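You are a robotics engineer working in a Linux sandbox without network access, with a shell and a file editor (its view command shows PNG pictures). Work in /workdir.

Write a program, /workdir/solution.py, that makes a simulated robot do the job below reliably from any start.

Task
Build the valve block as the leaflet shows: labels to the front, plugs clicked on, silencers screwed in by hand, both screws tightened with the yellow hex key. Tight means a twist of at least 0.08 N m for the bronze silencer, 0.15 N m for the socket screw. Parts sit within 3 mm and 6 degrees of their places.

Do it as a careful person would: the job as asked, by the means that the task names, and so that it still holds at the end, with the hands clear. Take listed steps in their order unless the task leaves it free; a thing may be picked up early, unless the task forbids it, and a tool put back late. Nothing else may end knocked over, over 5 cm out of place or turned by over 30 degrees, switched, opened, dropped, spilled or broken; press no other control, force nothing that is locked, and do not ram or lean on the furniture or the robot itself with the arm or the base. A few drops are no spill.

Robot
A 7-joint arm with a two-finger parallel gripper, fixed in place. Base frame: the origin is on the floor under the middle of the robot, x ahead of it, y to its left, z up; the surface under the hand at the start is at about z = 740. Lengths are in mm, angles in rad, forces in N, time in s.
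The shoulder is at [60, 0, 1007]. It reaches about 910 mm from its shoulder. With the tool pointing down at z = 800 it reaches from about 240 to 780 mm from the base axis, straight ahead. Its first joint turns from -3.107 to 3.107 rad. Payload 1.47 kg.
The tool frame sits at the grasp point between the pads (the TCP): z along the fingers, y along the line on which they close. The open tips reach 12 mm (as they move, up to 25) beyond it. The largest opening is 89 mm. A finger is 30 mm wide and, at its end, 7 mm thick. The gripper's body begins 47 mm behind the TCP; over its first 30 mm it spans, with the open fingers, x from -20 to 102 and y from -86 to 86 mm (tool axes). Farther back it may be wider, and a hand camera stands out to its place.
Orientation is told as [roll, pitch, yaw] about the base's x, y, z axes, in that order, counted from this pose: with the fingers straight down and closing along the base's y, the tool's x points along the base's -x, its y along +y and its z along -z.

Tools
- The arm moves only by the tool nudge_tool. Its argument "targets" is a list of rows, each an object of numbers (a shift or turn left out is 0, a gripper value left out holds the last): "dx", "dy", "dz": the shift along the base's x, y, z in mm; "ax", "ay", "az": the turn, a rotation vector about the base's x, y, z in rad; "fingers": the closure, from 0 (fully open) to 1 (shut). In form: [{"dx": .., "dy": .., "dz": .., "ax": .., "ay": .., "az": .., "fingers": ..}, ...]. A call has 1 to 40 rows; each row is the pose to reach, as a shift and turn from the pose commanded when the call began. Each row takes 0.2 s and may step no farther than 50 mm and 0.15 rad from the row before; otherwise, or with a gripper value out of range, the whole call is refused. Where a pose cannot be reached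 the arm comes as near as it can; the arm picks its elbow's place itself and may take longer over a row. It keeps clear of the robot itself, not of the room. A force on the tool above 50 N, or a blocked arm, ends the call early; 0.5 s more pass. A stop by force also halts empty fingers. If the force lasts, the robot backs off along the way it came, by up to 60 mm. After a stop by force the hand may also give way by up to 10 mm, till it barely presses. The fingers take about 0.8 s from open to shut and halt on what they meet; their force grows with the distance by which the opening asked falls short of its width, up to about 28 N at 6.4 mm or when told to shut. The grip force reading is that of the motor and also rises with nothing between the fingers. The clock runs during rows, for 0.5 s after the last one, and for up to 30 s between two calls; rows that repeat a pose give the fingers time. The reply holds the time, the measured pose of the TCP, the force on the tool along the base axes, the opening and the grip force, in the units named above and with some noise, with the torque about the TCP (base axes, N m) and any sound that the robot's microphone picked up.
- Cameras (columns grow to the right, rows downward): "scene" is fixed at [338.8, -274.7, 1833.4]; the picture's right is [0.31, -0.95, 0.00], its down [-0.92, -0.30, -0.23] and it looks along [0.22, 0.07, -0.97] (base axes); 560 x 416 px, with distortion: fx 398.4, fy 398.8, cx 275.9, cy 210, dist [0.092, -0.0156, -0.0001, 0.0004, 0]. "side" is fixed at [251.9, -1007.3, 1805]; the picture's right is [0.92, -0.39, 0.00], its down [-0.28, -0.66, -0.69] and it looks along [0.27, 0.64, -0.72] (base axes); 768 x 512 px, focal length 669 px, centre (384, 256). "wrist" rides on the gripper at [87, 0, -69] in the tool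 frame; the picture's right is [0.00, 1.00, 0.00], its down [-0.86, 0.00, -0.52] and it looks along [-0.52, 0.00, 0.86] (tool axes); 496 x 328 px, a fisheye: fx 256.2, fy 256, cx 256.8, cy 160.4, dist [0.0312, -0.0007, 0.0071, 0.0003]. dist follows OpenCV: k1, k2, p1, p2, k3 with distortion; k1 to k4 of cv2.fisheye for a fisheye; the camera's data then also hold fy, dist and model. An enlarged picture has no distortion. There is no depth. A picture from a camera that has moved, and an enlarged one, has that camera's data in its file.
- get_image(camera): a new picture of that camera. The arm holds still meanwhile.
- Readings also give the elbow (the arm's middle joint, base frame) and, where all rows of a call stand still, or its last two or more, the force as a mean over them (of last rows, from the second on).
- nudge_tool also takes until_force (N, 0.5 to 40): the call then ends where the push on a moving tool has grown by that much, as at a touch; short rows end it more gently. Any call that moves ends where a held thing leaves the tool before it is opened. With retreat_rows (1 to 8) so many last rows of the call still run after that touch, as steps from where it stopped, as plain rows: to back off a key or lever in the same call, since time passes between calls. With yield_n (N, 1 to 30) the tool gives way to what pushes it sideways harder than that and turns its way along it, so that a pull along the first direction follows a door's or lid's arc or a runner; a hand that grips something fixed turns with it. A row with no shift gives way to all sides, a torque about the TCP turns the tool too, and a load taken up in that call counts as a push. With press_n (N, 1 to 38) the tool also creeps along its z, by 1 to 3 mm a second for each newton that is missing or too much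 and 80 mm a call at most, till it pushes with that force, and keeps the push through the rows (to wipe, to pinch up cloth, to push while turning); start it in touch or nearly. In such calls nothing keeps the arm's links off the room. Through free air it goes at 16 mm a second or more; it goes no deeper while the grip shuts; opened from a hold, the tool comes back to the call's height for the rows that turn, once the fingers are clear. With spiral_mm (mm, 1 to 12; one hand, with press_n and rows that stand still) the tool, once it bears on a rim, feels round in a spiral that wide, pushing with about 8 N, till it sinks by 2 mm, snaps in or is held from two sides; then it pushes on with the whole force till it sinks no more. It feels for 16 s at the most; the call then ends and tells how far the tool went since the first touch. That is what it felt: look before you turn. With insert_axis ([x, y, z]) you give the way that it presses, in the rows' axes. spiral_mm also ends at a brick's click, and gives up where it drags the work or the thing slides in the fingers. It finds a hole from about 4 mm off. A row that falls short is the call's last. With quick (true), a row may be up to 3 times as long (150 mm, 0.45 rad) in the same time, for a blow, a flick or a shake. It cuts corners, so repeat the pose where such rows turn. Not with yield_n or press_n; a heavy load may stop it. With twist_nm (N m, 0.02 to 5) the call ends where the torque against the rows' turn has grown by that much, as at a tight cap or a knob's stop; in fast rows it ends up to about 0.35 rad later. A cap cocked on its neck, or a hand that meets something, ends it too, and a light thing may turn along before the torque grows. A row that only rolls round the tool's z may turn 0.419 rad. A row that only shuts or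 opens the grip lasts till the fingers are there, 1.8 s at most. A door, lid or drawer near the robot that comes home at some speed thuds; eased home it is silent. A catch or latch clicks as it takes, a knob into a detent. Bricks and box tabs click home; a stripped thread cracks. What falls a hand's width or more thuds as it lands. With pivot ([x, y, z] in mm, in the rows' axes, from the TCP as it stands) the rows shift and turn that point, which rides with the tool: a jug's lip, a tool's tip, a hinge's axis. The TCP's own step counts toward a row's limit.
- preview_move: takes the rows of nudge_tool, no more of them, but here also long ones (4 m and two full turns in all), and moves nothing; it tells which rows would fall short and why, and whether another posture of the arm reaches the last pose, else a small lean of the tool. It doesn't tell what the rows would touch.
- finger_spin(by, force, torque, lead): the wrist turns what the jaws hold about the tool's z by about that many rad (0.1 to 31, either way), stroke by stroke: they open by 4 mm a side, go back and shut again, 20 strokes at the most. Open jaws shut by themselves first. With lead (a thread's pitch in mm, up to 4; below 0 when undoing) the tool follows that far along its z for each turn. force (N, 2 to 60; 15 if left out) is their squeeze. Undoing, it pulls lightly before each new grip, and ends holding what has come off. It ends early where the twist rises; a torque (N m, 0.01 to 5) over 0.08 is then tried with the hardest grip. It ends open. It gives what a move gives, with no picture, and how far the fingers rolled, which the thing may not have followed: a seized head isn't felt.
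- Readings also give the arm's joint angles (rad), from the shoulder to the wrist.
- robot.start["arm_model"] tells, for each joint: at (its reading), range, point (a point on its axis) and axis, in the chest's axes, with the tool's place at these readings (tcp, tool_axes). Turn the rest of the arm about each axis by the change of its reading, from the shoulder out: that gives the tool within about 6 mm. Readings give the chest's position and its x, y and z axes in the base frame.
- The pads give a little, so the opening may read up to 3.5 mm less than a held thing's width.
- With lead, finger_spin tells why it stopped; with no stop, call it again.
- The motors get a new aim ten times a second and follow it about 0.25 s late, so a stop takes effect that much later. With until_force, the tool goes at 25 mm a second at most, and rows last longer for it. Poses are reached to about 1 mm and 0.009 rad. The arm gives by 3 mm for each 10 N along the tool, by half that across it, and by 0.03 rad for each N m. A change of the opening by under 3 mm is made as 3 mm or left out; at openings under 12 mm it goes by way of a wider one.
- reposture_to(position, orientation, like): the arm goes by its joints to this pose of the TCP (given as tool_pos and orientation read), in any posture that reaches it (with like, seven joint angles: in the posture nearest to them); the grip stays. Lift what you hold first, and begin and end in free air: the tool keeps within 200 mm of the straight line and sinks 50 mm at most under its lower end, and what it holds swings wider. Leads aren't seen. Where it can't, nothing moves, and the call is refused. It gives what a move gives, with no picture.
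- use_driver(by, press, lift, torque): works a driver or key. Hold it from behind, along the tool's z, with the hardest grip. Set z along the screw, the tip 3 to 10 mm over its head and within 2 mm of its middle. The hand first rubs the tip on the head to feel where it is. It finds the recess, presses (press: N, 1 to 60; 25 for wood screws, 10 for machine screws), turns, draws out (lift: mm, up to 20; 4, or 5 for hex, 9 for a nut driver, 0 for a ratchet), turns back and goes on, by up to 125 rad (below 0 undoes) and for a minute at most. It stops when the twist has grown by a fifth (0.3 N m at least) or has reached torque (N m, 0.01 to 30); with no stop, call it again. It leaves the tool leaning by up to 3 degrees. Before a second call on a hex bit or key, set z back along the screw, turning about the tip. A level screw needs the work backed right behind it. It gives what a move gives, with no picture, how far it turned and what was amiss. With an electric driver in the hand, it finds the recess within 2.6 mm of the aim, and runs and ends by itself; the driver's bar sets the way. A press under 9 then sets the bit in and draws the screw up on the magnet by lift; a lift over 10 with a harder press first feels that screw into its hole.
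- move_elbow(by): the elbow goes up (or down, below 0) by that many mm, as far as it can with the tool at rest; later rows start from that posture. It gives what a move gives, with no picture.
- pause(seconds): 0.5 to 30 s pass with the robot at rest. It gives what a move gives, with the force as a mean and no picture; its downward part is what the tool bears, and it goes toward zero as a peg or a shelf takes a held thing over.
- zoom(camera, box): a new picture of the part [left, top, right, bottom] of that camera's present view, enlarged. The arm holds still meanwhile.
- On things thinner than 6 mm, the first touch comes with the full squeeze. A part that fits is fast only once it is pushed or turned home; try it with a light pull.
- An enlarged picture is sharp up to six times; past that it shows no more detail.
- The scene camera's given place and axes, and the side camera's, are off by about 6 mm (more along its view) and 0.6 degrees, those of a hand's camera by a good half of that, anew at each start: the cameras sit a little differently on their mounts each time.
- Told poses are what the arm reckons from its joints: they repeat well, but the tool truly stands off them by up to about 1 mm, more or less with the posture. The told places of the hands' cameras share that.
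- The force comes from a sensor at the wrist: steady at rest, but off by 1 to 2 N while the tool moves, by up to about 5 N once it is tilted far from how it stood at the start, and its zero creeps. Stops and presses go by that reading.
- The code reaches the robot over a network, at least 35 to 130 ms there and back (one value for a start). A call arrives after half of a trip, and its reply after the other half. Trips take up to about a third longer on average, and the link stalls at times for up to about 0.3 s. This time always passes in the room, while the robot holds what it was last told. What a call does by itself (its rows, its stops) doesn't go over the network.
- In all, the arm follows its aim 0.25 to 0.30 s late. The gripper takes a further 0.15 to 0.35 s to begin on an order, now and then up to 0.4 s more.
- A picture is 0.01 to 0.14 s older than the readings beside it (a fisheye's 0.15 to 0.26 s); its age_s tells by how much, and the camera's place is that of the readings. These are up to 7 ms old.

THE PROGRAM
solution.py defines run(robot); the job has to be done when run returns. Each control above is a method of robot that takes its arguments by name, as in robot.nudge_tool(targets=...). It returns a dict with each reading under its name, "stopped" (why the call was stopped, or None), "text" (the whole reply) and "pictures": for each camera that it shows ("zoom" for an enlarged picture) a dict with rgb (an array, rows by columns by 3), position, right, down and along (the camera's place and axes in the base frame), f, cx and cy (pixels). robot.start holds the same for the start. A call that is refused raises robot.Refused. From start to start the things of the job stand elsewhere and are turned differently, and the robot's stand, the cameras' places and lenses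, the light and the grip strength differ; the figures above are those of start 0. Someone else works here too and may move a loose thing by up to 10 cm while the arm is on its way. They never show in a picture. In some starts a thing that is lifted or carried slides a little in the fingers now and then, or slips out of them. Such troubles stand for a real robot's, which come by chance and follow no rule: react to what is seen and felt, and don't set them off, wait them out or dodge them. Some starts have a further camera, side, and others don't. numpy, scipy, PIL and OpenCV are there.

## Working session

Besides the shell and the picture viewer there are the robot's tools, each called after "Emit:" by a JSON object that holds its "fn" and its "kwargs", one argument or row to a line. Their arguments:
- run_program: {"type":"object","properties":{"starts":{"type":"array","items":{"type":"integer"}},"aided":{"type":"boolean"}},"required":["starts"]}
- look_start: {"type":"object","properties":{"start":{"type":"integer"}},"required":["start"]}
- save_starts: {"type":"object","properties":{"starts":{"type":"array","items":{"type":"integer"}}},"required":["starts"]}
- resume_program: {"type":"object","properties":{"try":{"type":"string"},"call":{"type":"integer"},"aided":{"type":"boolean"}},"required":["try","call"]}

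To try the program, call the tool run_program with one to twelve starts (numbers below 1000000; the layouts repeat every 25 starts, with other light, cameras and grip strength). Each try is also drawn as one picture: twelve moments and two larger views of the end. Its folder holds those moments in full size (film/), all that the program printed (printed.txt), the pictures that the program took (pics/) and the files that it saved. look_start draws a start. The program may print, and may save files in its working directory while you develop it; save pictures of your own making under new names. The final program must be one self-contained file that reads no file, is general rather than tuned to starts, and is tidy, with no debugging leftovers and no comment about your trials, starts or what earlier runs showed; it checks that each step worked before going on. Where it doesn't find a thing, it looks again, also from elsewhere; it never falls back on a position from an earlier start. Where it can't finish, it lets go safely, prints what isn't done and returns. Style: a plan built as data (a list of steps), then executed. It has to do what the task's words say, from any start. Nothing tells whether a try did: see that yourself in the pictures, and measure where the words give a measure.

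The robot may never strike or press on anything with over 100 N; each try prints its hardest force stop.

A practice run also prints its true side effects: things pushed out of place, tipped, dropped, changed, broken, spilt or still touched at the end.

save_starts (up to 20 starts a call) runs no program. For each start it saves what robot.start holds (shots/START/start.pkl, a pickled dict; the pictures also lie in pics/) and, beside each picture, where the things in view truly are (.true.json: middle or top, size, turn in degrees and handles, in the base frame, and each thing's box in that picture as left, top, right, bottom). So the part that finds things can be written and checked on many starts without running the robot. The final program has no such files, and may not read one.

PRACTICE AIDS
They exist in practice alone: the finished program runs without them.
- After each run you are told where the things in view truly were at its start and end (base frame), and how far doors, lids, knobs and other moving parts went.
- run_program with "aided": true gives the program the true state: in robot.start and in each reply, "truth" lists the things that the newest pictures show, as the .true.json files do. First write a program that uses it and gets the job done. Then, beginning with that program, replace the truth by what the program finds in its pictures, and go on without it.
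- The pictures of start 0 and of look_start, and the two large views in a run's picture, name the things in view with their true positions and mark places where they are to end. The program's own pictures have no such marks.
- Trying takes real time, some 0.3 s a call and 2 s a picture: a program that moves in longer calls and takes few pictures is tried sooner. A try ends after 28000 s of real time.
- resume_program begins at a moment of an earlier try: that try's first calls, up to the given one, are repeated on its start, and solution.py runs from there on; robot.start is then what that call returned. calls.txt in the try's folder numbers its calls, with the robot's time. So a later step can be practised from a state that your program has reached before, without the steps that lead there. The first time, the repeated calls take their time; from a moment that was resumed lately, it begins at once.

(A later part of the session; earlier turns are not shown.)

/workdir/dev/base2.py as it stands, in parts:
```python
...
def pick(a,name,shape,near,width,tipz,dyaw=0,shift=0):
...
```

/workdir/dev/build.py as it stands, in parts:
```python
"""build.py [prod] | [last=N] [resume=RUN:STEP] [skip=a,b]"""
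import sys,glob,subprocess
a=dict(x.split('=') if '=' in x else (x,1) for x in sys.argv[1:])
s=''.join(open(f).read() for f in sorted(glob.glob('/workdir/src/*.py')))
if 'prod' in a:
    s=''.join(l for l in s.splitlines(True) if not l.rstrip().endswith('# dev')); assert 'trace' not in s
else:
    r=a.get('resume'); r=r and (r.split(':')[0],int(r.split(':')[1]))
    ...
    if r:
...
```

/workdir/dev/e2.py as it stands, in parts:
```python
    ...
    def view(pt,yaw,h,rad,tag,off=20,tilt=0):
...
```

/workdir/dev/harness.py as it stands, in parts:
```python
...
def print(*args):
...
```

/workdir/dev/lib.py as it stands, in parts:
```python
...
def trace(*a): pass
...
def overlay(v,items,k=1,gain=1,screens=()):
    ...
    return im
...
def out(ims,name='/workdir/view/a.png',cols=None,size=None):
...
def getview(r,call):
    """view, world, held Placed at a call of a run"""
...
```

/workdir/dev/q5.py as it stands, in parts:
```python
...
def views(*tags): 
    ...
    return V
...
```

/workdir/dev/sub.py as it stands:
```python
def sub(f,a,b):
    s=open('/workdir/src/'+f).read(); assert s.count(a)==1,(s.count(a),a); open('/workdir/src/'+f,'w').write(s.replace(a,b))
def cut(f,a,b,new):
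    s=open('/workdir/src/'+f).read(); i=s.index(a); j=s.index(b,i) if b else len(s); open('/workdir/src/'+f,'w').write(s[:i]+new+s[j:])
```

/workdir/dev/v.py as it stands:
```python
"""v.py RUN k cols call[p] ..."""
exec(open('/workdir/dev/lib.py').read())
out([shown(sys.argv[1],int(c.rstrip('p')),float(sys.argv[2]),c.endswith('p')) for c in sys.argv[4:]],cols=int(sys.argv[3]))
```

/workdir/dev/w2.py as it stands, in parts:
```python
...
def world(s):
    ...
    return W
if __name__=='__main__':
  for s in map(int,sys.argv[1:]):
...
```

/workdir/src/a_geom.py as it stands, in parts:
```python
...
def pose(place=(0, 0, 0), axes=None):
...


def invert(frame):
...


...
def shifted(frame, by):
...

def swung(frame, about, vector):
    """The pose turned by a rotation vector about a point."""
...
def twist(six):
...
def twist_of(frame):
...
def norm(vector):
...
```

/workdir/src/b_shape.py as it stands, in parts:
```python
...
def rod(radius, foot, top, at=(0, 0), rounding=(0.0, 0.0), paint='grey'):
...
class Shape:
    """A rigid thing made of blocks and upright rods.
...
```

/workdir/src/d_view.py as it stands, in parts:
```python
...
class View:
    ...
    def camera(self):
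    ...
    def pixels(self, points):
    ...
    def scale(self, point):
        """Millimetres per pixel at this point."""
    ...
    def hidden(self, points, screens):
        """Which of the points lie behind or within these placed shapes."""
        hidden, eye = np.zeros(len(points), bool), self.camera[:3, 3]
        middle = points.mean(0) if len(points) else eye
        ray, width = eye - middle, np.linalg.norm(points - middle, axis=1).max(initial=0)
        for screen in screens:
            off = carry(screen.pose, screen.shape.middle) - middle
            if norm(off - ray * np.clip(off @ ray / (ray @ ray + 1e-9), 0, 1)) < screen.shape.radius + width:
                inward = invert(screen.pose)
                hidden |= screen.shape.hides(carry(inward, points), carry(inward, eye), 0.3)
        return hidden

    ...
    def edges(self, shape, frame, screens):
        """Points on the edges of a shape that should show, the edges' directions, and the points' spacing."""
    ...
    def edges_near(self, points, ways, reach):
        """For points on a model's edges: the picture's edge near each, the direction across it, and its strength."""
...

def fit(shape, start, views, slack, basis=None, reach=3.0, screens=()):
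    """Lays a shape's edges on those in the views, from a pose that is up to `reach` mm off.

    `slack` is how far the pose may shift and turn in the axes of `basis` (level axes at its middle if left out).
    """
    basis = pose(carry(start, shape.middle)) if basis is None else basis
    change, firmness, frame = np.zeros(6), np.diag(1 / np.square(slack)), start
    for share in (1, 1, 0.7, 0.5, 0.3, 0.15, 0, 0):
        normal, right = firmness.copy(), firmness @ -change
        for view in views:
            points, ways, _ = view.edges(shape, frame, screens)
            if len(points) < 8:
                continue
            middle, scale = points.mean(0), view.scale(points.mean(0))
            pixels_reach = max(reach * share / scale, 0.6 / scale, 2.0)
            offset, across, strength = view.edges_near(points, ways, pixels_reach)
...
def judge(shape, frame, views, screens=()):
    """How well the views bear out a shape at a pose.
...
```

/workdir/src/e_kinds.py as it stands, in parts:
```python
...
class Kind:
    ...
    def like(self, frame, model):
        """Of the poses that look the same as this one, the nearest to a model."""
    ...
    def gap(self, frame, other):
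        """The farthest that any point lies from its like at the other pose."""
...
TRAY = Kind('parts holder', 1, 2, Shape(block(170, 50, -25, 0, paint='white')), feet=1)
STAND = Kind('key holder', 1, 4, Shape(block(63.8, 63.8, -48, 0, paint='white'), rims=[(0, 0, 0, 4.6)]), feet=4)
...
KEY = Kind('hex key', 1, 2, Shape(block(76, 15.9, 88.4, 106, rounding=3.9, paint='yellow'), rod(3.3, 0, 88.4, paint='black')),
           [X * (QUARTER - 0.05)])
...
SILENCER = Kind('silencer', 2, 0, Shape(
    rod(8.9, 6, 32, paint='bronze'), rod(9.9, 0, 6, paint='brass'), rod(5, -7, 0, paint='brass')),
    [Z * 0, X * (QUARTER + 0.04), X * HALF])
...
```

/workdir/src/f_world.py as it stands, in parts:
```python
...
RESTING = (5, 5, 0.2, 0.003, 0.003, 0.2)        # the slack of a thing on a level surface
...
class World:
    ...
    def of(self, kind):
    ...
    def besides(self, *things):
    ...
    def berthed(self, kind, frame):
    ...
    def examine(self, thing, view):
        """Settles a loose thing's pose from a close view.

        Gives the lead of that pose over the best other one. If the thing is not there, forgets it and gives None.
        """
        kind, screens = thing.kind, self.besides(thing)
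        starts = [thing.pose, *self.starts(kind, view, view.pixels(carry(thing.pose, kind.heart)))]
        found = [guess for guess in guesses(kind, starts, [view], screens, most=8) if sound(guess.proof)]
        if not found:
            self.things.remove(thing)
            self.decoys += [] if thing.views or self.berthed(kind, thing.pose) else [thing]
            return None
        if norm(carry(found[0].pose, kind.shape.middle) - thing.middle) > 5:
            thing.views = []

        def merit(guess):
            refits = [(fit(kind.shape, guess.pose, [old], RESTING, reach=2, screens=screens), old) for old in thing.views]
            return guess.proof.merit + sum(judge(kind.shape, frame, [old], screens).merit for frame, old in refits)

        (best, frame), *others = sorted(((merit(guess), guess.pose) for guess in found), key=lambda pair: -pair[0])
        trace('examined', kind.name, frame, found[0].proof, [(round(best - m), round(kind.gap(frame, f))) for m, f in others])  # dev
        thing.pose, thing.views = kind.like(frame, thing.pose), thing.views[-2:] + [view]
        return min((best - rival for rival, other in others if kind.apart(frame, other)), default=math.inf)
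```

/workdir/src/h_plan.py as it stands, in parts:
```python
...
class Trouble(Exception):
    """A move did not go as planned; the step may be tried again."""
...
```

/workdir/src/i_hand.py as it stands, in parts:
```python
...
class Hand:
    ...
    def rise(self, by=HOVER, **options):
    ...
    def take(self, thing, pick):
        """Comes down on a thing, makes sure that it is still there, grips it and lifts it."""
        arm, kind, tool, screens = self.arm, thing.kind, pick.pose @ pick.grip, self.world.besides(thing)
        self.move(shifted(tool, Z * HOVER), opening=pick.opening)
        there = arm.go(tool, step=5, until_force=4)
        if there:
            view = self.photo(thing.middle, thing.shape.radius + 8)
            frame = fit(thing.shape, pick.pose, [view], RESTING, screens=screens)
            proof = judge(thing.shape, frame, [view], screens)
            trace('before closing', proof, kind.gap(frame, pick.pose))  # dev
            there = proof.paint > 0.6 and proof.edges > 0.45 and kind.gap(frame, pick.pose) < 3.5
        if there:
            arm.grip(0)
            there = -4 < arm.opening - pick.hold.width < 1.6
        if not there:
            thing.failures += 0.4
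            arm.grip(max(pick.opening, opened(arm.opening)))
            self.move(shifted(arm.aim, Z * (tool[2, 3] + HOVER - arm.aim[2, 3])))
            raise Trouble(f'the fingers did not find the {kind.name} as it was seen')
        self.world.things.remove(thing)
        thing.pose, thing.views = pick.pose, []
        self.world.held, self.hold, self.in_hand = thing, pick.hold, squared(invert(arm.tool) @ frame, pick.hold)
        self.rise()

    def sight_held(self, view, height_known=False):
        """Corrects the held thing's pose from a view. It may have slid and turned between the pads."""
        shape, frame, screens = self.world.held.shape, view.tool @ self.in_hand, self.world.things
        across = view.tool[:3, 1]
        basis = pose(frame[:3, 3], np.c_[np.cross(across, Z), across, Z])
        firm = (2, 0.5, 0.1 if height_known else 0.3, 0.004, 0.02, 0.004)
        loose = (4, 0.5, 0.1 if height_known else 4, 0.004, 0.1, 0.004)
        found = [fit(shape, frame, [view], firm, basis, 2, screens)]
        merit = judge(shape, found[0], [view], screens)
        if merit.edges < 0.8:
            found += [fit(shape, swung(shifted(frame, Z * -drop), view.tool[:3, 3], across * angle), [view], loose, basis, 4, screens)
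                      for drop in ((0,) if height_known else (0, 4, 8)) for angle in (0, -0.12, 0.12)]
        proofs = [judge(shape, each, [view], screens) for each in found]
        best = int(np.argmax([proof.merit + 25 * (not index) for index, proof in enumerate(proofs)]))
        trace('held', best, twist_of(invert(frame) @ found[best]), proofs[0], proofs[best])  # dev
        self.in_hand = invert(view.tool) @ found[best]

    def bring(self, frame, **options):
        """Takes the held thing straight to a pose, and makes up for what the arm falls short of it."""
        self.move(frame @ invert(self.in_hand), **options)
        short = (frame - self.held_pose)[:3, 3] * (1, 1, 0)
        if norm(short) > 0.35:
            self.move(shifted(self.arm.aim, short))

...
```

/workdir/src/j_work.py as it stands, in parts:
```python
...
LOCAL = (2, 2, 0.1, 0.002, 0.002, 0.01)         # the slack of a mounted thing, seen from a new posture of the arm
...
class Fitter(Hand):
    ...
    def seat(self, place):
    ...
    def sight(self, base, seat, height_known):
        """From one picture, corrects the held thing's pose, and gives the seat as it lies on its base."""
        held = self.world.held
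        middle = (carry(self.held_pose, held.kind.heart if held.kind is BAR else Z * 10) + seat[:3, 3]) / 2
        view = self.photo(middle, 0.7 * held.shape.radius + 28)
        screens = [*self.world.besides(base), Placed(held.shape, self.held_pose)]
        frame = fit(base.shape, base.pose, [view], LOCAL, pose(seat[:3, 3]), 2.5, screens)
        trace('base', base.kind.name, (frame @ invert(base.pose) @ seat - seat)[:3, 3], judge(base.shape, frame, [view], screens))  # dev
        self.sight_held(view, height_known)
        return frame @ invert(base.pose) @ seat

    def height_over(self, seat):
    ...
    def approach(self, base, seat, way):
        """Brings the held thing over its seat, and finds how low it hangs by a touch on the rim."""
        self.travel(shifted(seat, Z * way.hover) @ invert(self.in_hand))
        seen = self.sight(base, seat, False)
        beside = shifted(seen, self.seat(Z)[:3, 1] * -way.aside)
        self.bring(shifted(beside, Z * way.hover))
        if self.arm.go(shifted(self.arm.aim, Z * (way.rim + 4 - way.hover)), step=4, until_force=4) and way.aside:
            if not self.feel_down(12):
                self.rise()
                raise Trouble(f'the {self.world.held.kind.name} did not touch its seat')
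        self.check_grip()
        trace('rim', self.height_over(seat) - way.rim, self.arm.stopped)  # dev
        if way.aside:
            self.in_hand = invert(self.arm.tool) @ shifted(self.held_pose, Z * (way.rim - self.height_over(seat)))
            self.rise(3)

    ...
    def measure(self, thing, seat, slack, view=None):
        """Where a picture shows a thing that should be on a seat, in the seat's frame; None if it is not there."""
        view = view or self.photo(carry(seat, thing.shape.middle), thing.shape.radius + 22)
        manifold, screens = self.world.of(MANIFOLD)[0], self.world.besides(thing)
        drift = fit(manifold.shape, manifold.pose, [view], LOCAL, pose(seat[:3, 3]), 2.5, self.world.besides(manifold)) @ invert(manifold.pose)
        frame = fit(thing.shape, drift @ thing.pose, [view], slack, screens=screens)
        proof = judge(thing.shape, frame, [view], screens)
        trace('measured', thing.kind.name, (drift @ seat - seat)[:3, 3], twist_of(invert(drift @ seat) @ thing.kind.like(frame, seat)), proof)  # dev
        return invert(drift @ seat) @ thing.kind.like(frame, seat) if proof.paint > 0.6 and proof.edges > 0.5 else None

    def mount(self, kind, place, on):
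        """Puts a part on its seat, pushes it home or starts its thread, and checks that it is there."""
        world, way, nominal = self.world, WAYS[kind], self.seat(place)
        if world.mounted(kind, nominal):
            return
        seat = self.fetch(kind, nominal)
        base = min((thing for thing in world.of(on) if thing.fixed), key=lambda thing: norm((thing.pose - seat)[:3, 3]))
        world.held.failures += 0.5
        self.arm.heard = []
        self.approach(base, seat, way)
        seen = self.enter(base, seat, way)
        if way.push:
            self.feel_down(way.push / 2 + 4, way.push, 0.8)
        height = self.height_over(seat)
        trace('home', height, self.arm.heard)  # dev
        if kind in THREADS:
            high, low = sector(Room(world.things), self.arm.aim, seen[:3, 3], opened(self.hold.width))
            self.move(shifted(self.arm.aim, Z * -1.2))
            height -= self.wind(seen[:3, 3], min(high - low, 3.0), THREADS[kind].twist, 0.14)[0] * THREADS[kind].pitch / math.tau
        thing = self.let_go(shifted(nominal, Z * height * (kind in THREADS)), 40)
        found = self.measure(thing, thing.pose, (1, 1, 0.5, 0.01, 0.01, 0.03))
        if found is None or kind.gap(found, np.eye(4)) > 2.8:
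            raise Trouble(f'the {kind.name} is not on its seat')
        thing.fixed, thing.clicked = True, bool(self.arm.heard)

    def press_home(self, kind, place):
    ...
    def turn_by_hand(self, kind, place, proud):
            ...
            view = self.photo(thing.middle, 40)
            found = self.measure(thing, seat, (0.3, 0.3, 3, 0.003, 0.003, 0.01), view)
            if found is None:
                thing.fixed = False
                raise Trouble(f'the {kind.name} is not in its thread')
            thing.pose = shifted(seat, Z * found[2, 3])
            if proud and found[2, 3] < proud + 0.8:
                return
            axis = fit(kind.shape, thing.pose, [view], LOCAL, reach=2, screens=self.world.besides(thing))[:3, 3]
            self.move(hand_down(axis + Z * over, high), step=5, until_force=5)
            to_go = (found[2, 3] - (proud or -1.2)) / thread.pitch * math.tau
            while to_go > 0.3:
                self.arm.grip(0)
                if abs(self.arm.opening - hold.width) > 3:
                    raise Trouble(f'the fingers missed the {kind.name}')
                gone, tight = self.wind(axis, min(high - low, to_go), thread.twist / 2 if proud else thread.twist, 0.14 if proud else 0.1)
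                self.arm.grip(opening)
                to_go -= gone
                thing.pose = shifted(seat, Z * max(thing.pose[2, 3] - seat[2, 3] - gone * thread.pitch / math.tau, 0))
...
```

View /workdir/view/a.png

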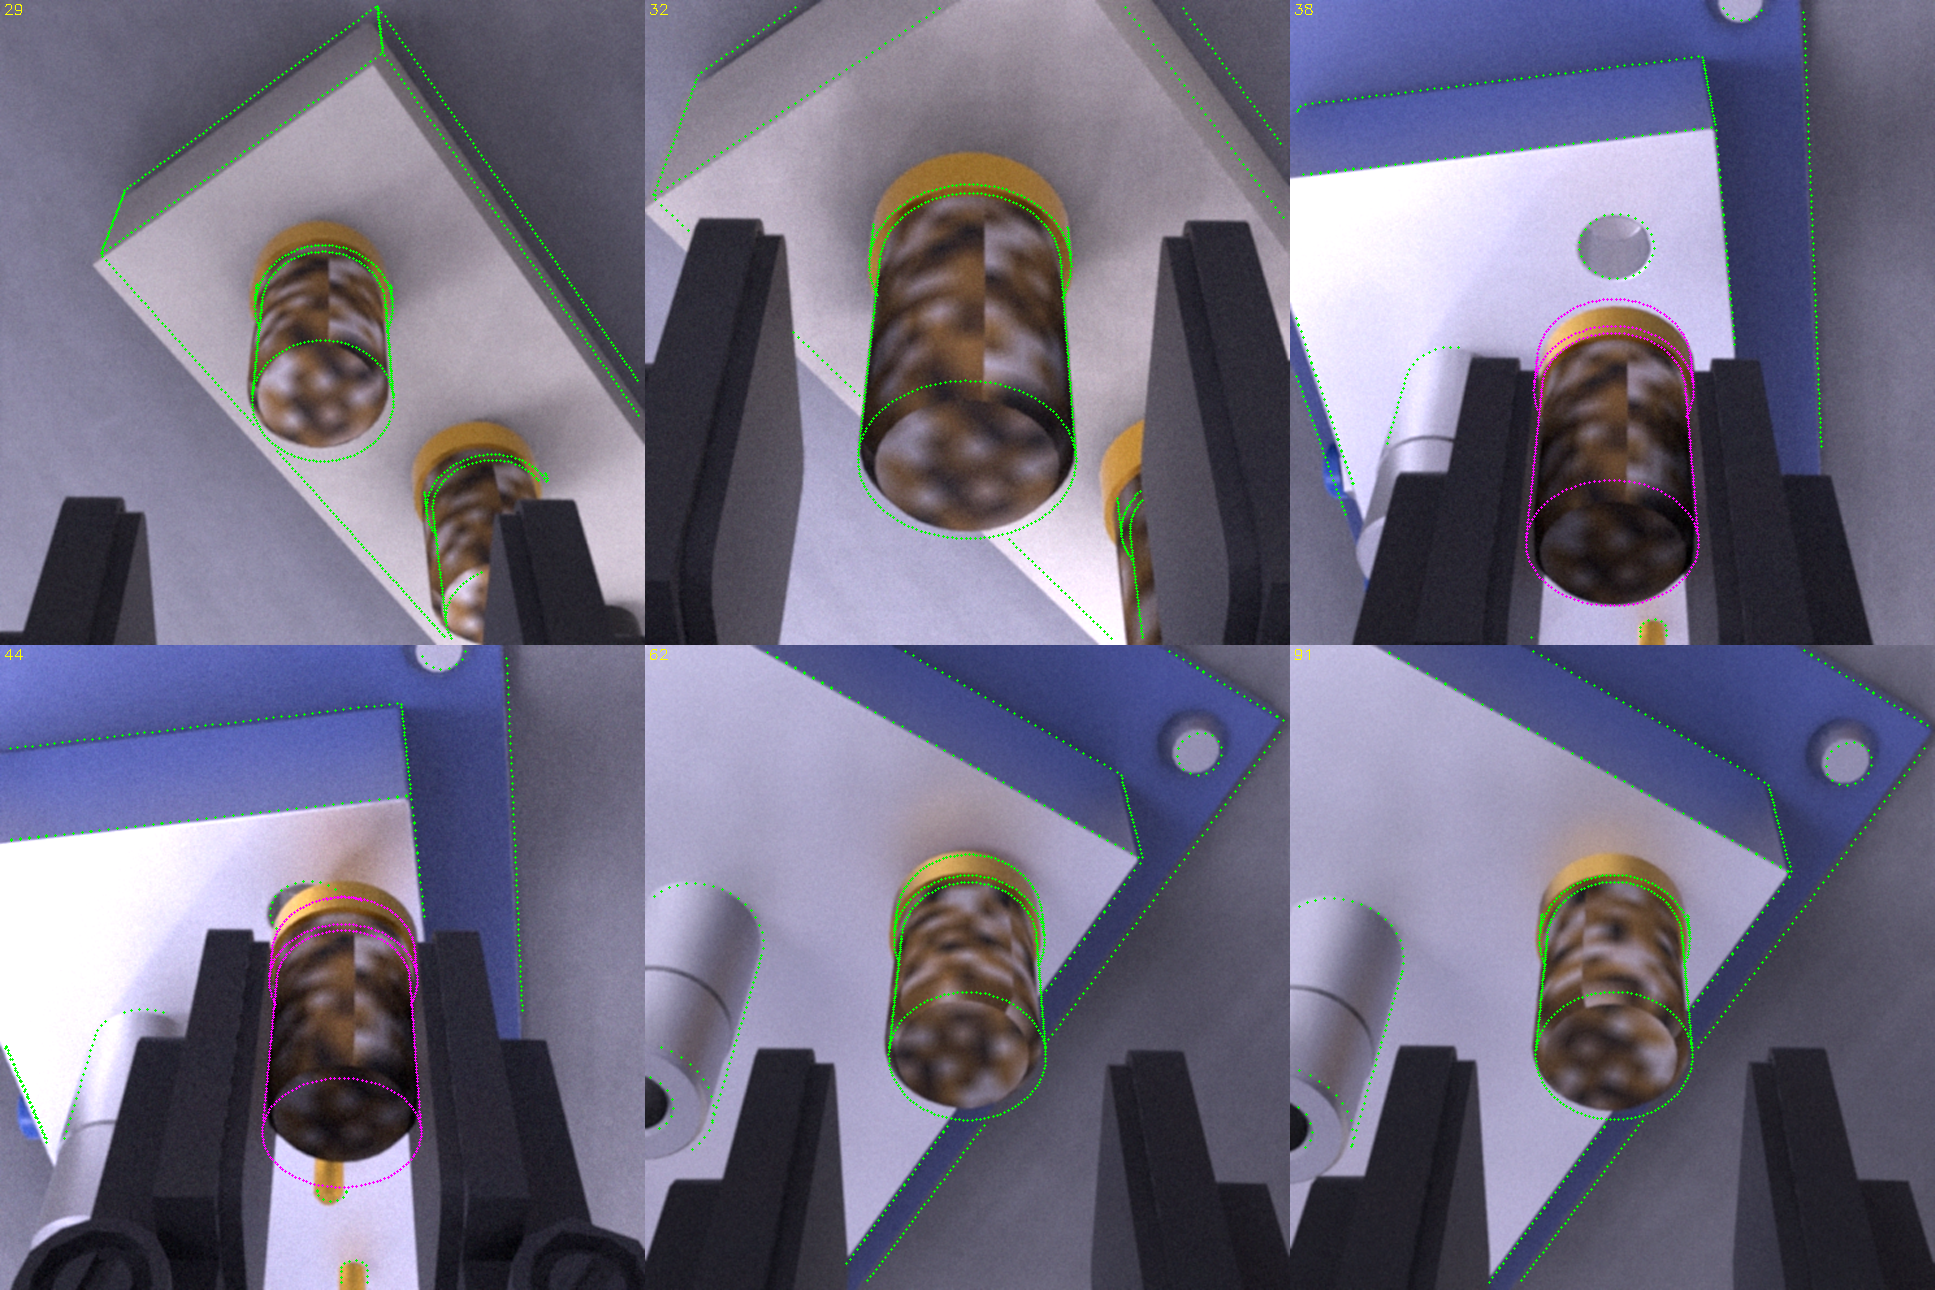

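```bash
cd /workdir && python3 - <<'EOF'
exec(open('/workdir/dev/sub.py').read())
sub('d_view.py', '''        """Which of the points lie behind or within these placed shapes."""
        hidden, eye = np.zeros(len(points), bool), self.camera[:3, 3]
''', '''        """Which of the points lie behind or deep within these placed shapes."""
        hidden, eye = np.zeros(len(points), bool), self.camera[:3, 3]
        points = points + 3 * (eye - points) / np.linalg.norm(eye - points, axis=1, keepdims=True)
''')
EOF
cat > dev/dims3.py <<'EOF'
exec(open('/workdir/dev/lib.py').read())
from scipy.optimize import minimize
def tune(make,p0,cases,slack,names=None):
    """cases: (view, pose, screens)"""
    p=np.array(p0,float)
    def cost(p,frames):
        sh=make(p); c=0; n=0
        for (v,_,sc),f in zip(cases,frames):
            pts,w,sp=v.edges(sh,f,sc); s=v.scale(pts.mean(0)); o,_,st=v.edges_near(pts,w,max(.9/s,2.5))
            c+=(st*np.exp(-.5*(o*s/.22)**2)).sum()*sp; n+=len(pts)*sp
        return -(c-.3*n)/len(cases)
    frames=[c[1] for c in cases]
    for it in range(4):
        frames=[fit(make(p),f,[v],slack,reach=2,screens=sc) for (v,_,sc),f in zip(cases,frames)]
        for i in range(len(p)):
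            d=np.linspace(-1,1,11)*(1.2 if it<2 else .4); cs=[cost(p+np.eye(len(p))[i]*x,frames) for x in d]; p[i]+=d[np.argmin(cs)]
        print(p.round(2),round(min(cs),1))
    return p,frames
if __name__=='__main__':
    cases=[]
    for r,c,z in (('021_start2',29,766),('021_start2',32,766),('021_start1',28,766),('021_start1',31,766),('021_start1',104,766),('021_start1',107,766),('021_start2',91,776.2)):
        v,W,h=getview(r,c); t=min(W.of(SILENCER),key=lambda t:norm(v.pixels(t.middle)-v.size/2)); f=t.pose.copy(); f[2,3]=z; cases.append((v,f,W.besides(t)))
    make=lambda p: Shape(rod(p[0],p[3],p[1],paint='bronze'),rod(p[4],0,p[3],paint='brass'),rod(5,-7,0),rod(p[2],10,p[5],paint='bronze'))
    p,F=tune(make,[8.9,30.5,7.5,6,9.9,32],cases,RESTING)
    for f,c in zip(F,cases): print((f-c[1])[:3,3].round(2),judge(make(p),f,[c[0]],c[2]))
    out([overlay(c[0],[(make(p),f)],2,1.5,c[2]) for c,f in zip(cases,F)][1::2],cols=3)
EOF
python3 dev/dims3.py
```

```text
[ 8.9  30.26  7.5   6.    9.9  32.24] -91.5
[ 8.9  30.26  7.5   6.    9.9  32.24] -99.7
[ 8.98 30.18  7.5   6.16  9.98 32.32] -106.4
[ 8.98 30.18  7.5   6.16  9.98 32.32] -106.9
[-0.15  1.14  0.04] Proof(area=np.float64(530.7634134413793), shown=np.float64(1.0), paint=np.float64(0.897891827008445), edges=np.float32(0.90866643), merit=np.float64(258.604501874264))
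[-0.09 -0.22  0.01] Proof(area=np.float64(602.389364105999), shown=np.float64(1.0000000000000002), paint=np.float64(0.7837867108900582), edges=np.float32(0.9376576), merit=np.float64(255.60260639768663))
[0.58 1.11 0.  ] Proof(area=np.float64(540.5679751299805), shown=np.float64(1.0000000000000002), paint=np.float64(0.8169751273048738), edges=np.float32(0.5913044), merit=np.float64(83.29544259362768))
[-0.53 -1.21  0.2 ] Proof(area=np.float64(614.5585162935383), shown=np.float64(1.0000000000000004), paint=np.float64(0.8680736846211352), edges=np.float32(0.92379755), merit=np.float64(258.6638613373052))
[-0.65  0.64 -0.07] Proof(area=np.float64(541.5852249940523), shown=np.float64(1.0000000000000002), paint=np.float64(0.8819529091058969), edges=np.float32(0.5240528), merit=np.float64(55.07189957976874))
[0.4  0.81 0.18] Proof(area=np.float64(611.8955302867619), shown=np.float64(1.0), paint=np.float64(0.9120762646704328), edges=np.float32(0.95143926), merit=np.float64(277.7078642375398))
[-0.45 -0.06 -0.03] Proof(area=np.float64(557.5108819791392), shown=np.float64(0.9999999999999998), paint=np.float64(0.8457306350310525), edges=np.float32(0.929838), merit=np.float64(266.07434493822086))
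```

View /workdir/view/a.png

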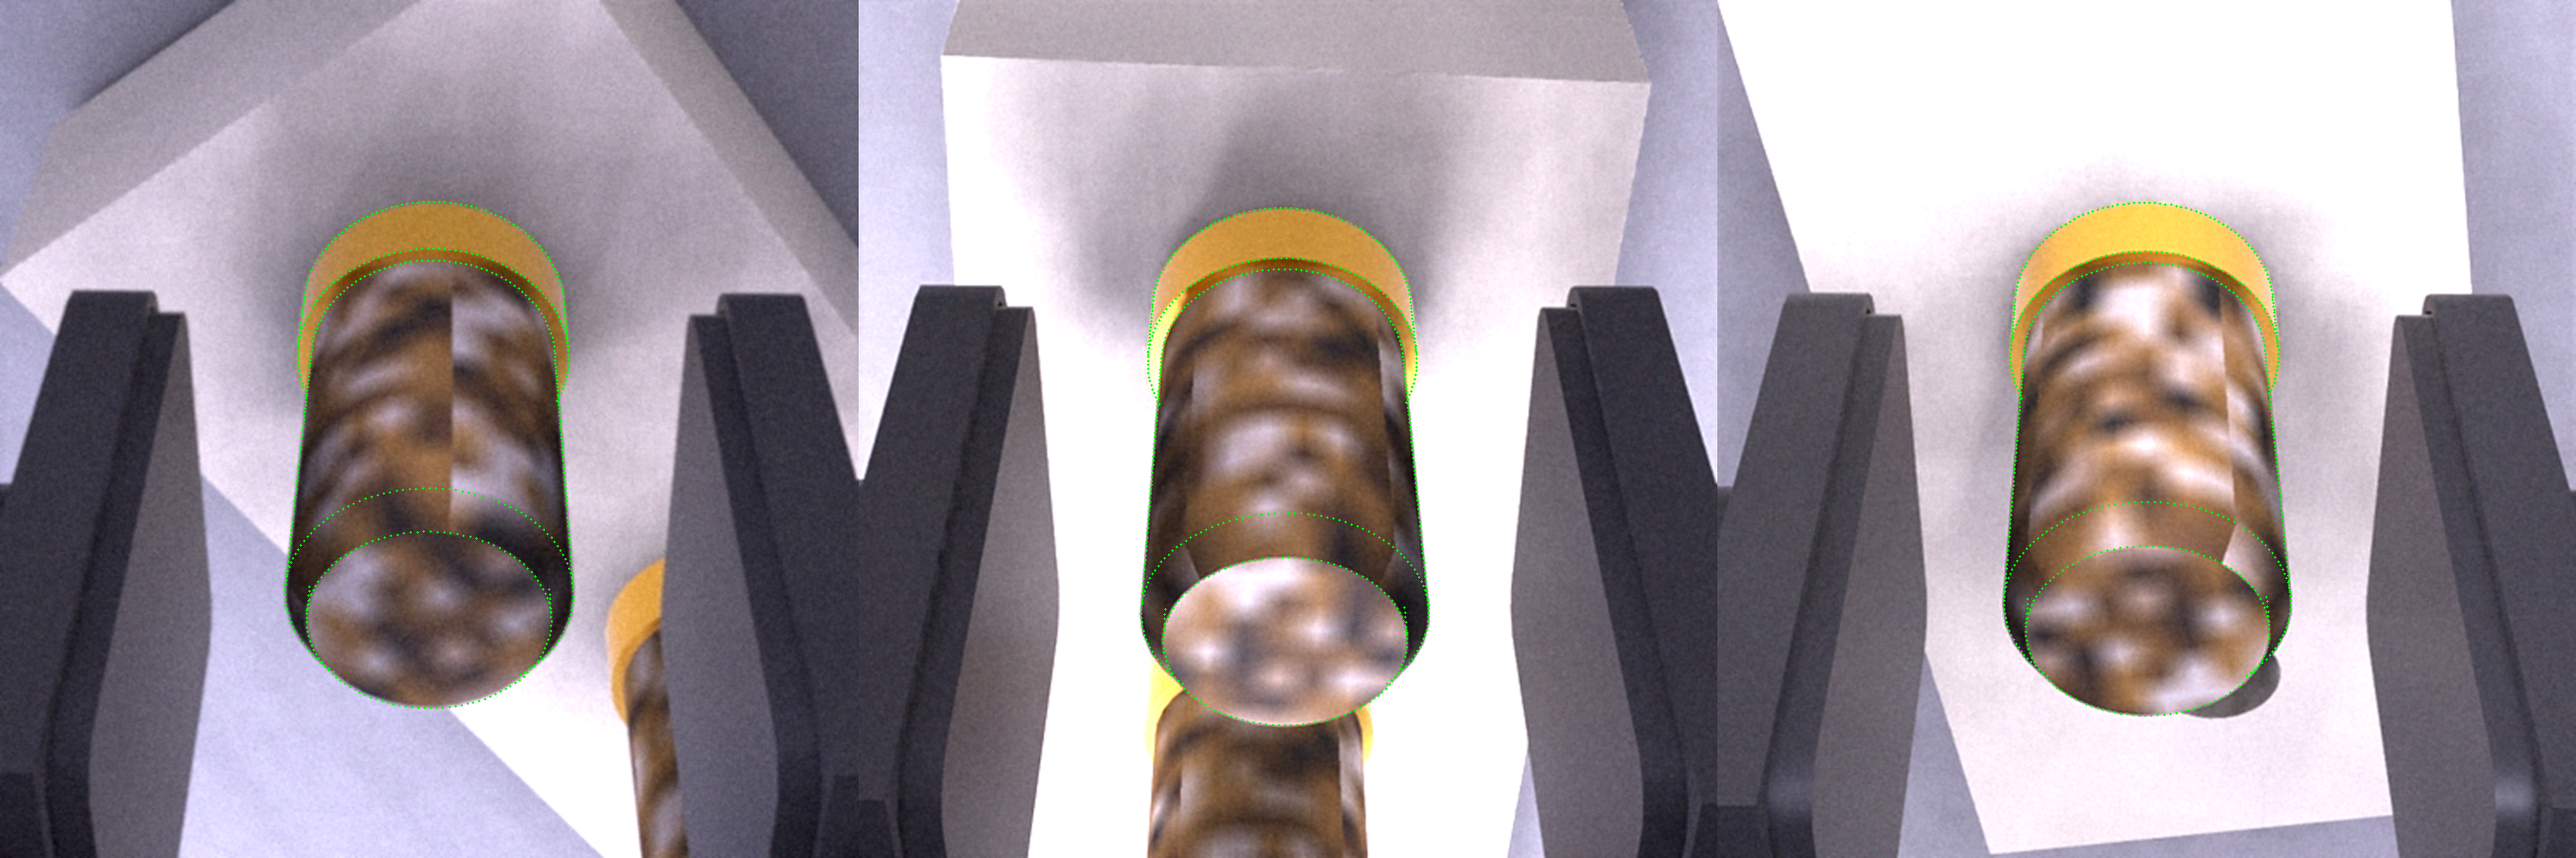

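```bash
cd /workdir && cat > /tmp/ed3.py <<'EOF'
exec(open('/workdir/dev/sub.py').read())
sub('e_kinds.py', "rod(8.9, 6, 32, paint='bronze'), rod(9.9, 0, 6, paint='brass'), rod(5, -7, 0, paint='brass')),",
    "rod(8.95, 6, 30, paint='bronze'), rod(7.5, 10, 32.1, paint='bronze'), rod(9.95, 0, 6, paint='brass'),\n    rod(5, -7, 0, paint='brass')),")
sub('d_view.py', "def fit(shape, start, views, slack, basis=None, reach=3.0, screens=()):", "def fit(shape, start, views, slack, basis=None, reach=3.0, screens=(), begin=(0,) * 6):")
sub('d_view.py', '''(level axes at its middle if left out).
    """''', '''(level axes at its middle if left out), and
    `begin` is the shift and turn that is tried first.
    """''')
sub('d_view.py', "    change, firmness, frame = np.zeros(6), np.diag(1 / np.square(slack)), start\n",
    "    change, firmness = np.array(begin, float), np.diag(1 / np.square(slack))\n    frame = basis @ twist(change) @ invert(basis) @ start\n")
s=open('/workdir/src/d_view.py').read().rstrip()+'''


def settle(shape, start, view, slack, basis=None, screens=()):
    """The best of several fits to a close view, which begin at a pose and round it. Gives the pose and its proof."""
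    levers = np.repeat([1, shape.radius], 3)
    begins = [np.zeros(6)] + [np.eye(6)[axis] * by / levers for by in (1.3, -1.3, 3, -3) for axis in range(6)
                              if slack[axis] * levers[axis] > 0.7 * abs(by)]
    best = None
    for begin in begins:
        frame = fit(shape, start, [view], slack, basis, 2, screens, begin)
        proof = judge(shape, frame, [view], screens)
        if best is None or proof.merit > best[1].merit + 5:
            best = frame, proof
        if proof.edges > 0.88:
            break
    return best


'''
open('/workdir/src/d_view.py','w').write(s)
sub('f_world.py', "        thing.pose, thing.views = kind.like(frame, thing.pose), thing.views[-2:] + [view]\n",
'''        thing.pose = settle(kind.shape, kind.like(frame, thing.pose), view, RESTING, screens=screens)[0]
        thing.views = thing.views[-2:] + [view]
        for holder in self.of(STAND if kind is KEY else TRAY) if self.berthed(kind, frame) else ():
            holder.pose = fit(holder.shape, holder.pose, [view], (2, 2, 0.1, 0.003, 0.003, 0.03), screens=self.besides(holder))
''')
sub('i_hand.py', '''            frame = fit(thing.shape, pick.pose, [view], RESTING, screens=screens)
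            proof = judge(thing.shape, frame, [view], screens)
''', '''            frame, proof = settle(thing.shape, pick.pose, view, RESTING, screens=screens)
''')
cut('i_hand.py', "        found = [fit(shape, frame, [view], firm", "    def bring(", '''        found = [settle(shape, frame, view, firm, basis, screens)]
        if found[0][1].edges < 0.8:
            slid = [swung(shifted(frame, Z * -drop), view.tool[:3, 3], across * angle)
                    for drop in ((0,) if height_known else (0, 5, 10)) for angle in (0, -0.15, 0.15)]
            found += [settle(shape, start, view, loose, basis, screens) for start in slid]
        best = int(np.argmax([proof.merit + 40 * (not index) for index, (_, proof) in enumerate(found)]))
        trace('held', best, twist_of(invert(basis) @ found[best][0] @ invert(frame) @ basis), found[0][1], found[best][1])  # dev
        self.in_hand = invert(view.tool) @ found[best][0]

''')
sub('j_work.py', '''        frame = fit(base.shape, base.pose, [view], LOCAL, pose(seat[:3, 3]), 2.5, screens)
        trace('base', base.kind.name, (frame @ invert(base.pose) @ seat - seat)[:3, 3], judge(base.shape, frame, [view], screens))  # dev
''', '''        frame, proof = settle(base.shape, base.pose, view, LOCAL, pose(seat[:3, 3]), screens)
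        trace('base', base.kind.name, (frame @ invert(base.pose) @ seat - seat)[:3, 3], proof)  # dev
''')
sub('j_work.py', '''        frame = fit(thing.shape, drift @ thing.pose, [view], slack, screens=screens)
        proof = judge(thing.shape, frame, [view], screens)
''', '''        frame, proof = settle(thing.shape, drift @ thing.pose, view, slack, screens=screens)
''')
sub('j_work.py', "axis = fit(kind.shape, thing.pose, [view], LOCAL, reach=2, screens=self.world.besides(thing))[:3, 3]",
    "axis = settle(kind.shape, thing.pose, view, LOCAL, screens=self.world.besides(thing))[0][:3, 3]")
sub('j_work.py', "(found[2, 3] - (proud or -1.2))", "(found[2, 3] - (proud or -2.5))")
sub('j_work.py', '''        if way.aside:
            self.in_hand''', '''        if abs(self.height_over(seat) - way.rim) > 6:
            self.rise()
            self.world.lost_at = seat[:3, 3]
            raise Trouble(f'the {self.world.held.kind.name} met something over its seat')
        if way.aside:
            self.in_hand''')
sub('j_work.py', '''        if found is None or kind.gap(found, np.eye(4)) > 2.8:
''', '''        if found is None or kind.gap(found, np.eye(4)) > 2.8:
            world.things.remove(thing)
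            world.lost_at = seat[:3, 3]
''')
EOF
python3 /tmp/ed3.py; python3 dev/build.py
```

```text
1822 lines
```

Emit:
{"fn": "run_program", "kwargs": {
  "starts": [1,2,6,9]
}}

```text
start 1: the program ran to its end; ended at 1685 s after 1034 calls; force stops 0; side effects: none; picture: runs/022_start1/film.png
truly, at the start (base frame, mm): air valve middle [646.0, 142.0, 760.0], turned 2.0 degrees; air valve middle [666.0, 202.0, 760.0], turned -108.0 degrees; air valve middle [713.0, 131.0, 760.0], turned -57.0 degrees; blanking block middle [655.0, 314.0, 757.0], turned -142.0 degrees; clamp bar middle [402.0, -97.0, 747.0], turned -42.0 degrees; indicator plug middle [722.0, 284.0, 753.0], turned -64.0 degrees; indicator plug middle [585.0, 204.0, 749.0], turned 156.0 degrees; indicator plug middle [539.0, 39.0, 753.0], turned -124.0 degrees; bronze silencer middle [530.0, -317.0, 778.0], turned -107.0 degrees; socket screw middle [505.0, -398.0, 761.0], turned -107.0 degrees; bronze silencer middle [518.0, -357.0, 778.0], turned -107.0 degrees; socket screw middle [493.0, -438.0, 761.0], turned -107.0 degrees
truly, at the end (base frame, mm): air valve middle [640.0, -64.0, 796.0], turned -90.0 degrees; air valve middle [640.0, -96.0, 796.0], turned -90.0 degrees; air valve middle [640.0, -32.0, 796.0], turned -90.0 degrees; blanking block middle [640.0, -128.0, 793.0], turned -90.0 degrees; clamp bar middle [627.0, -80.0, 817.0], turned -90.0 degrees; indicator plug middle [654.0, -64.0, 823.0], turned -90.0 degrees; indicator plug middle [654.0, -32.0, 823.0], turned 90.0 degrees; indicator plug middle [654.0, -96.0, 823.0], turned 90.0 degrees; bronze silencer middle [658.0, 22.0, 789.0], turned -66.0 degrees; socket screw middle [628.0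, -2.0, 819.0], turned 21.0 degrees; bronze silencer middle [658.0, -182.0, 789.0], turned -61.0 degrees; socket screw middle [628.0, -158.0, 820.0], turned -7.0 degrees; t-handle hex key middle [661.0, -310.0, 801.0], turned -89.0 degrees; leaflet middle [876.0, -37.0, 873.0], turned -96.0 degrees
[292] put a plug on valve 1: the fingers did not find the plug as it was seen
[375] put a plug on valve 3: the plug is not where it was
[1018] check the finished block: a valve is not on its seat
[1020] check the finished block: a valve is not on its seat
[1022] check the finished block: a valve is not on its seat
[1024] check the finished block: a valve is not on its seat
[1026] check the finished block: a valve is not on its seat
[1028] check the finished block: a valve is not on its seat
[1030] check the finished block: a valve is not on its seat
[1032] check the finished block: a valve is not on its seat
[1033] Not done from step 23 check the finished block

start 2: the program ran to its end; ended at 1604 s after 955 calls; force stops 0; side effects: none; picture: runs/022_start2/film.png
truly, at the start (base frame, mm): air valve middle [683.0, 392.0, 760.0], turned -85.0 degrees; air valve middle [688.0, 276.0, 760.0], turned -123.0 degrees; air valve middle [739.0, 182.0, 760.0], turned -49.0 degrees; blanking block middle [566.0, 467.0, 757.0], turned 120.0 degrees; clamp bar middle [415.0, -136.0, 747.0], turned 30.0 degrees; indicator plug middle [525.0, 206.0, 749.0], turned 28.0 degrees; indicator plug middle [666.0, 221.0, 753.0], turned -99.0 degrees; indicator plug middle [501.0, 127.0, 753.0], turned -98.0 degrees; bronze silencer middle [578.0, -191.0, 778.0], turned -77.0 degrees; socket screw middle [597.0, -273.0, 761.0], turned -77.0 degrees; bronze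 silencer middle [588.0, -232.0, 778.0], turned -77.0 degrees; socket screw middle [606.0, -314.0, 761.0], turned -77.0 degrees
truly, at the end (base frame, mm): air valve middle [640.0, 4.0, 796.0], turned -90.0 degrees; air valve middle [640.0, 37.0, 796.0], turned -90.0 degrees; air valve middle [640.0, 68.0, 796.0], turned -90.0 degrees; blanking block middle [640.0, -27.0, 793.0], turned -90.0 degrees; clamp bar middle [627.0, 20.0, 817.0], turned 90.0 degrees; indicator plug middle [654.0, 4.0, 823.0], turned 89.0 degrees; indicator plug middle [654.0, 37.0, 823.0], turned -90.0 degrees; indicator plug middle [654.0, 68.0, 823.0], turned -90.0 degrees; bronze silencer middle [658.0, 122.0, 789.0], turned -93.0 degrees; socket screw middle [628.0, 98.0, 819.0], turned -25.0 degrees; bronze silencer middle [658.0, -82.0, 789.0], turned 0.0 degrees; socket screw middle [628.0, -58.0, 820.0], turned -53.0 degrees; t-handle hex key middle [698.0, -215.0, 801.0], turned -110.0 degrees; key holder middle [696.0, -216.0, 766.0], turned -111.0 degrees; parts holder middle [592.0, -253.0, 753.0], turned -77.0 degrees; leaflet middle [898.0, -67.0, 873.0], turned -86.0 degrees
[940] check the finished block: a valve is not on its seat
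[942] check the finished block: a valve is not on its seat
[944] check the finished block: a valve is not on its seat
[946] check the finished block: a valve is not on its seat
[948] check the finished block: a valve is not on its seat
[950] check the finished block: a valve is not on its seat
[952] check the finished block: a valve is not on its seat
[954] check the finished block: a valve is not on its seat
[955] Not done from step 23 check the finished block

start 6: the program ran to its end; ended at 1456 s after 859 calls; force stops 0; side effects: none; picture: runs/022_start6/film.png
truly, at the start (base frame, mm): air valve middle [658.0, 229.0, 760.0], turned -126.0 degrees; air valve middle [658.0, 172.0, 760.0], turned -97.0 degrees; air valve middle [732.0, 95.0, 760.0], turned -88.0 degrees; blanking block middle [609.0, 337.0, 757.0], turned 27.0 degrees; clamp bar middle [439.0, -105.0, 747.0], turned -47.0 degrees; indicator plug middle [505.0, 100.0, 749.0], turned 108.0 degrees; indicator plug middle [571.0, 131.0, 749.0], turned -17.0 degrees; indicator plug middle [470.0, 5.0, 753.0], turned -103.0 degrees; bronze silencer middle [511.0, -330.0, 778.0], turned -118.0 degrees; socket screw middle [472.0, -404.0, 761.0], turned -118.0 degrees; bronze silencer middle [491.0, -367.0, 778.0], turned -118.0 degrees; socket screw middle [452.0, -441.0, 761.0], turned -118.0 degrees
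truly, at the end (base frame, mm): air valve middle [640.0, -145.0, 796.0], turned -90.0 degrees; air valve middle [641.0, -114.0, 796.0], turned -90.0 degrees; air valve middle [640.0, -82.0, 796.0], turned -90.0 degrees; blanking block middle [640.0, -178.0, 793.0], turned -90.0 degrees; clamp bar middle [627.0, -130.0, 817.0], turned -90.0 degrees; indicator plug middle [654.0, -145.0, 823.0], turned 90.0 degrees; indicator plug middle [654.0, -114.0, 823.0], turned 90.0 degrees; indicator plug middle [654.0, -82.0, 823.0], turned -89.0 degrees; bronze silencer middle [658.0, -28.0, 789.0], turned -82.0 degrees; socket screw middle [628.0, -52.0, 819.0], turned -110.0 degrees; bronze silencer middle [658.0, -232.0, 789.0], turned -54.0 degrees; socket screw middle [628.0, -208.0, 820.0], turned -42.0 degrees; t-handle hex key middle [611.0, -345.0, 801.0], turned -127.0 degrees
[399] put a plug on valve 3: no grip on the plug would serve
[844] check the finished block: a valve is not on its seat
[846] check the finished block: a valve is not on its seat
[848] check the finished block: a valve is not on its seat
[850] check the finished block: a valve is not on its seat
[852] check the finished block: a valve is not on its seat
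[854] check the finished block: a valve is not on its seat
[856] check the finished block: a valve is not on its seat
[858] check the finished block: a valve is not on its seat
[859] Not done from step 23 check the finished block

start 9: the program ran to its end; ended at 504 s after 127 calls; force stops 0; side effects: none; picture: runs/022_start9/film.png
truly, at the start (base frame, mm): air valve middle [757.0, 340.0, 760.0], turned -74.0 degrees; air valve middle [695.0, 270.0, 760.0], turned -113.0 degrees; air valve middle [723.0, 169.0, 760.0], turned -91.0 degrees; blanking block middle [670.0, 368.0, 757.0], turned -9.0 degrees; clamp bar middle [482.0, 246.0, 747.0], turned -139.0 degrees; indicator plug middle [592.0, 292.0, 753.0], turned -93.0 degrees; indicator plug middle [634.0, 227.0, 753.0], turned -58.0 degrees; indicator plug middle [501.0, 81.0, 753.0], turned -115.0 degrees; bronze silencer middle [537.0, -258.0, 778.0], turned -55.0 degrees; socket screw middle [585.0, -327.0, 761.0], turned -55.0 degrees; bronze silencer middle [561.0, -292.0, 778.0], turned -55.0 degrees; socket screw middle [609.0, -361.0, 761.0], turned -55.0 degrees
truly, at the end (base frame, mm): air valve middle [757.0, 340.0, 760.0], turned -74.0 degrees; air valve middle [695.0, 270.0, 760.0], turned -113.0 degrees; air valve middle [723.0, 169.0, 760.0], turned -91.0 degrees; blanking block middle [670.0, 368.0, 757.0], turned -9.0 degrees; clamp bar middle [482.0, 246.0, 747.0], turned -139.0 degrees; indicator plug middle [592.0, 292.0, 753.0], turned -93.0 degrees; indicator plug middle [634.0, 227.0, 753.0], turned -58.0 degrees; indicator plug middle [501.0, 81.0, 753.0], turned -115.0 degrees; bronze silencer middle [473.0, -288.0, 750.0], turned -78.0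 degrees; socket screw middle [584.0, -326.0, 761.0], turned -55.0 degrees; bronze silencer middle [658.0, 72.0, 789.0], turned -40.0 degrees; socket screw middle [609.0, -361.0, 761.0], turned -55.0 degrees; t-handle hex key middle [725.0, -220.0, 801.0], turned -106.0 degrees; key holder middle [725.0, -220.0, 766.0], turned -106.0 degrees; parts holder middle [572.0, -309.0, 753.0], turned -55.0 degrees; leaflet middle [900.0, 58.0, 873.0], turned -97.0 degrees
[38] start the left silencer in its port: the silencer slipped out of the fingers
[111] start the right silencer in its port: no sure way to pick the silencer was found
[113] start the right silencer in its port: no sure way to pick the silencer was found
[115] start the right silencer in its port: no sure way to pick the silencer was found
[117] start the right silencer in its port: no sure way to pick the silencer was found
[119] start the right silencer in its port: no sure way to pick the silencer was found
[121] start the right silencer in its port: no sure way to pick the silencer was found
[123] start the right silencer in its port: no sure way to pick the silencer was found
[125] start the right silencer in its port: no sure way to pick the silencer was found
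[127] Not done from step 3 start the right silencer in its port
```

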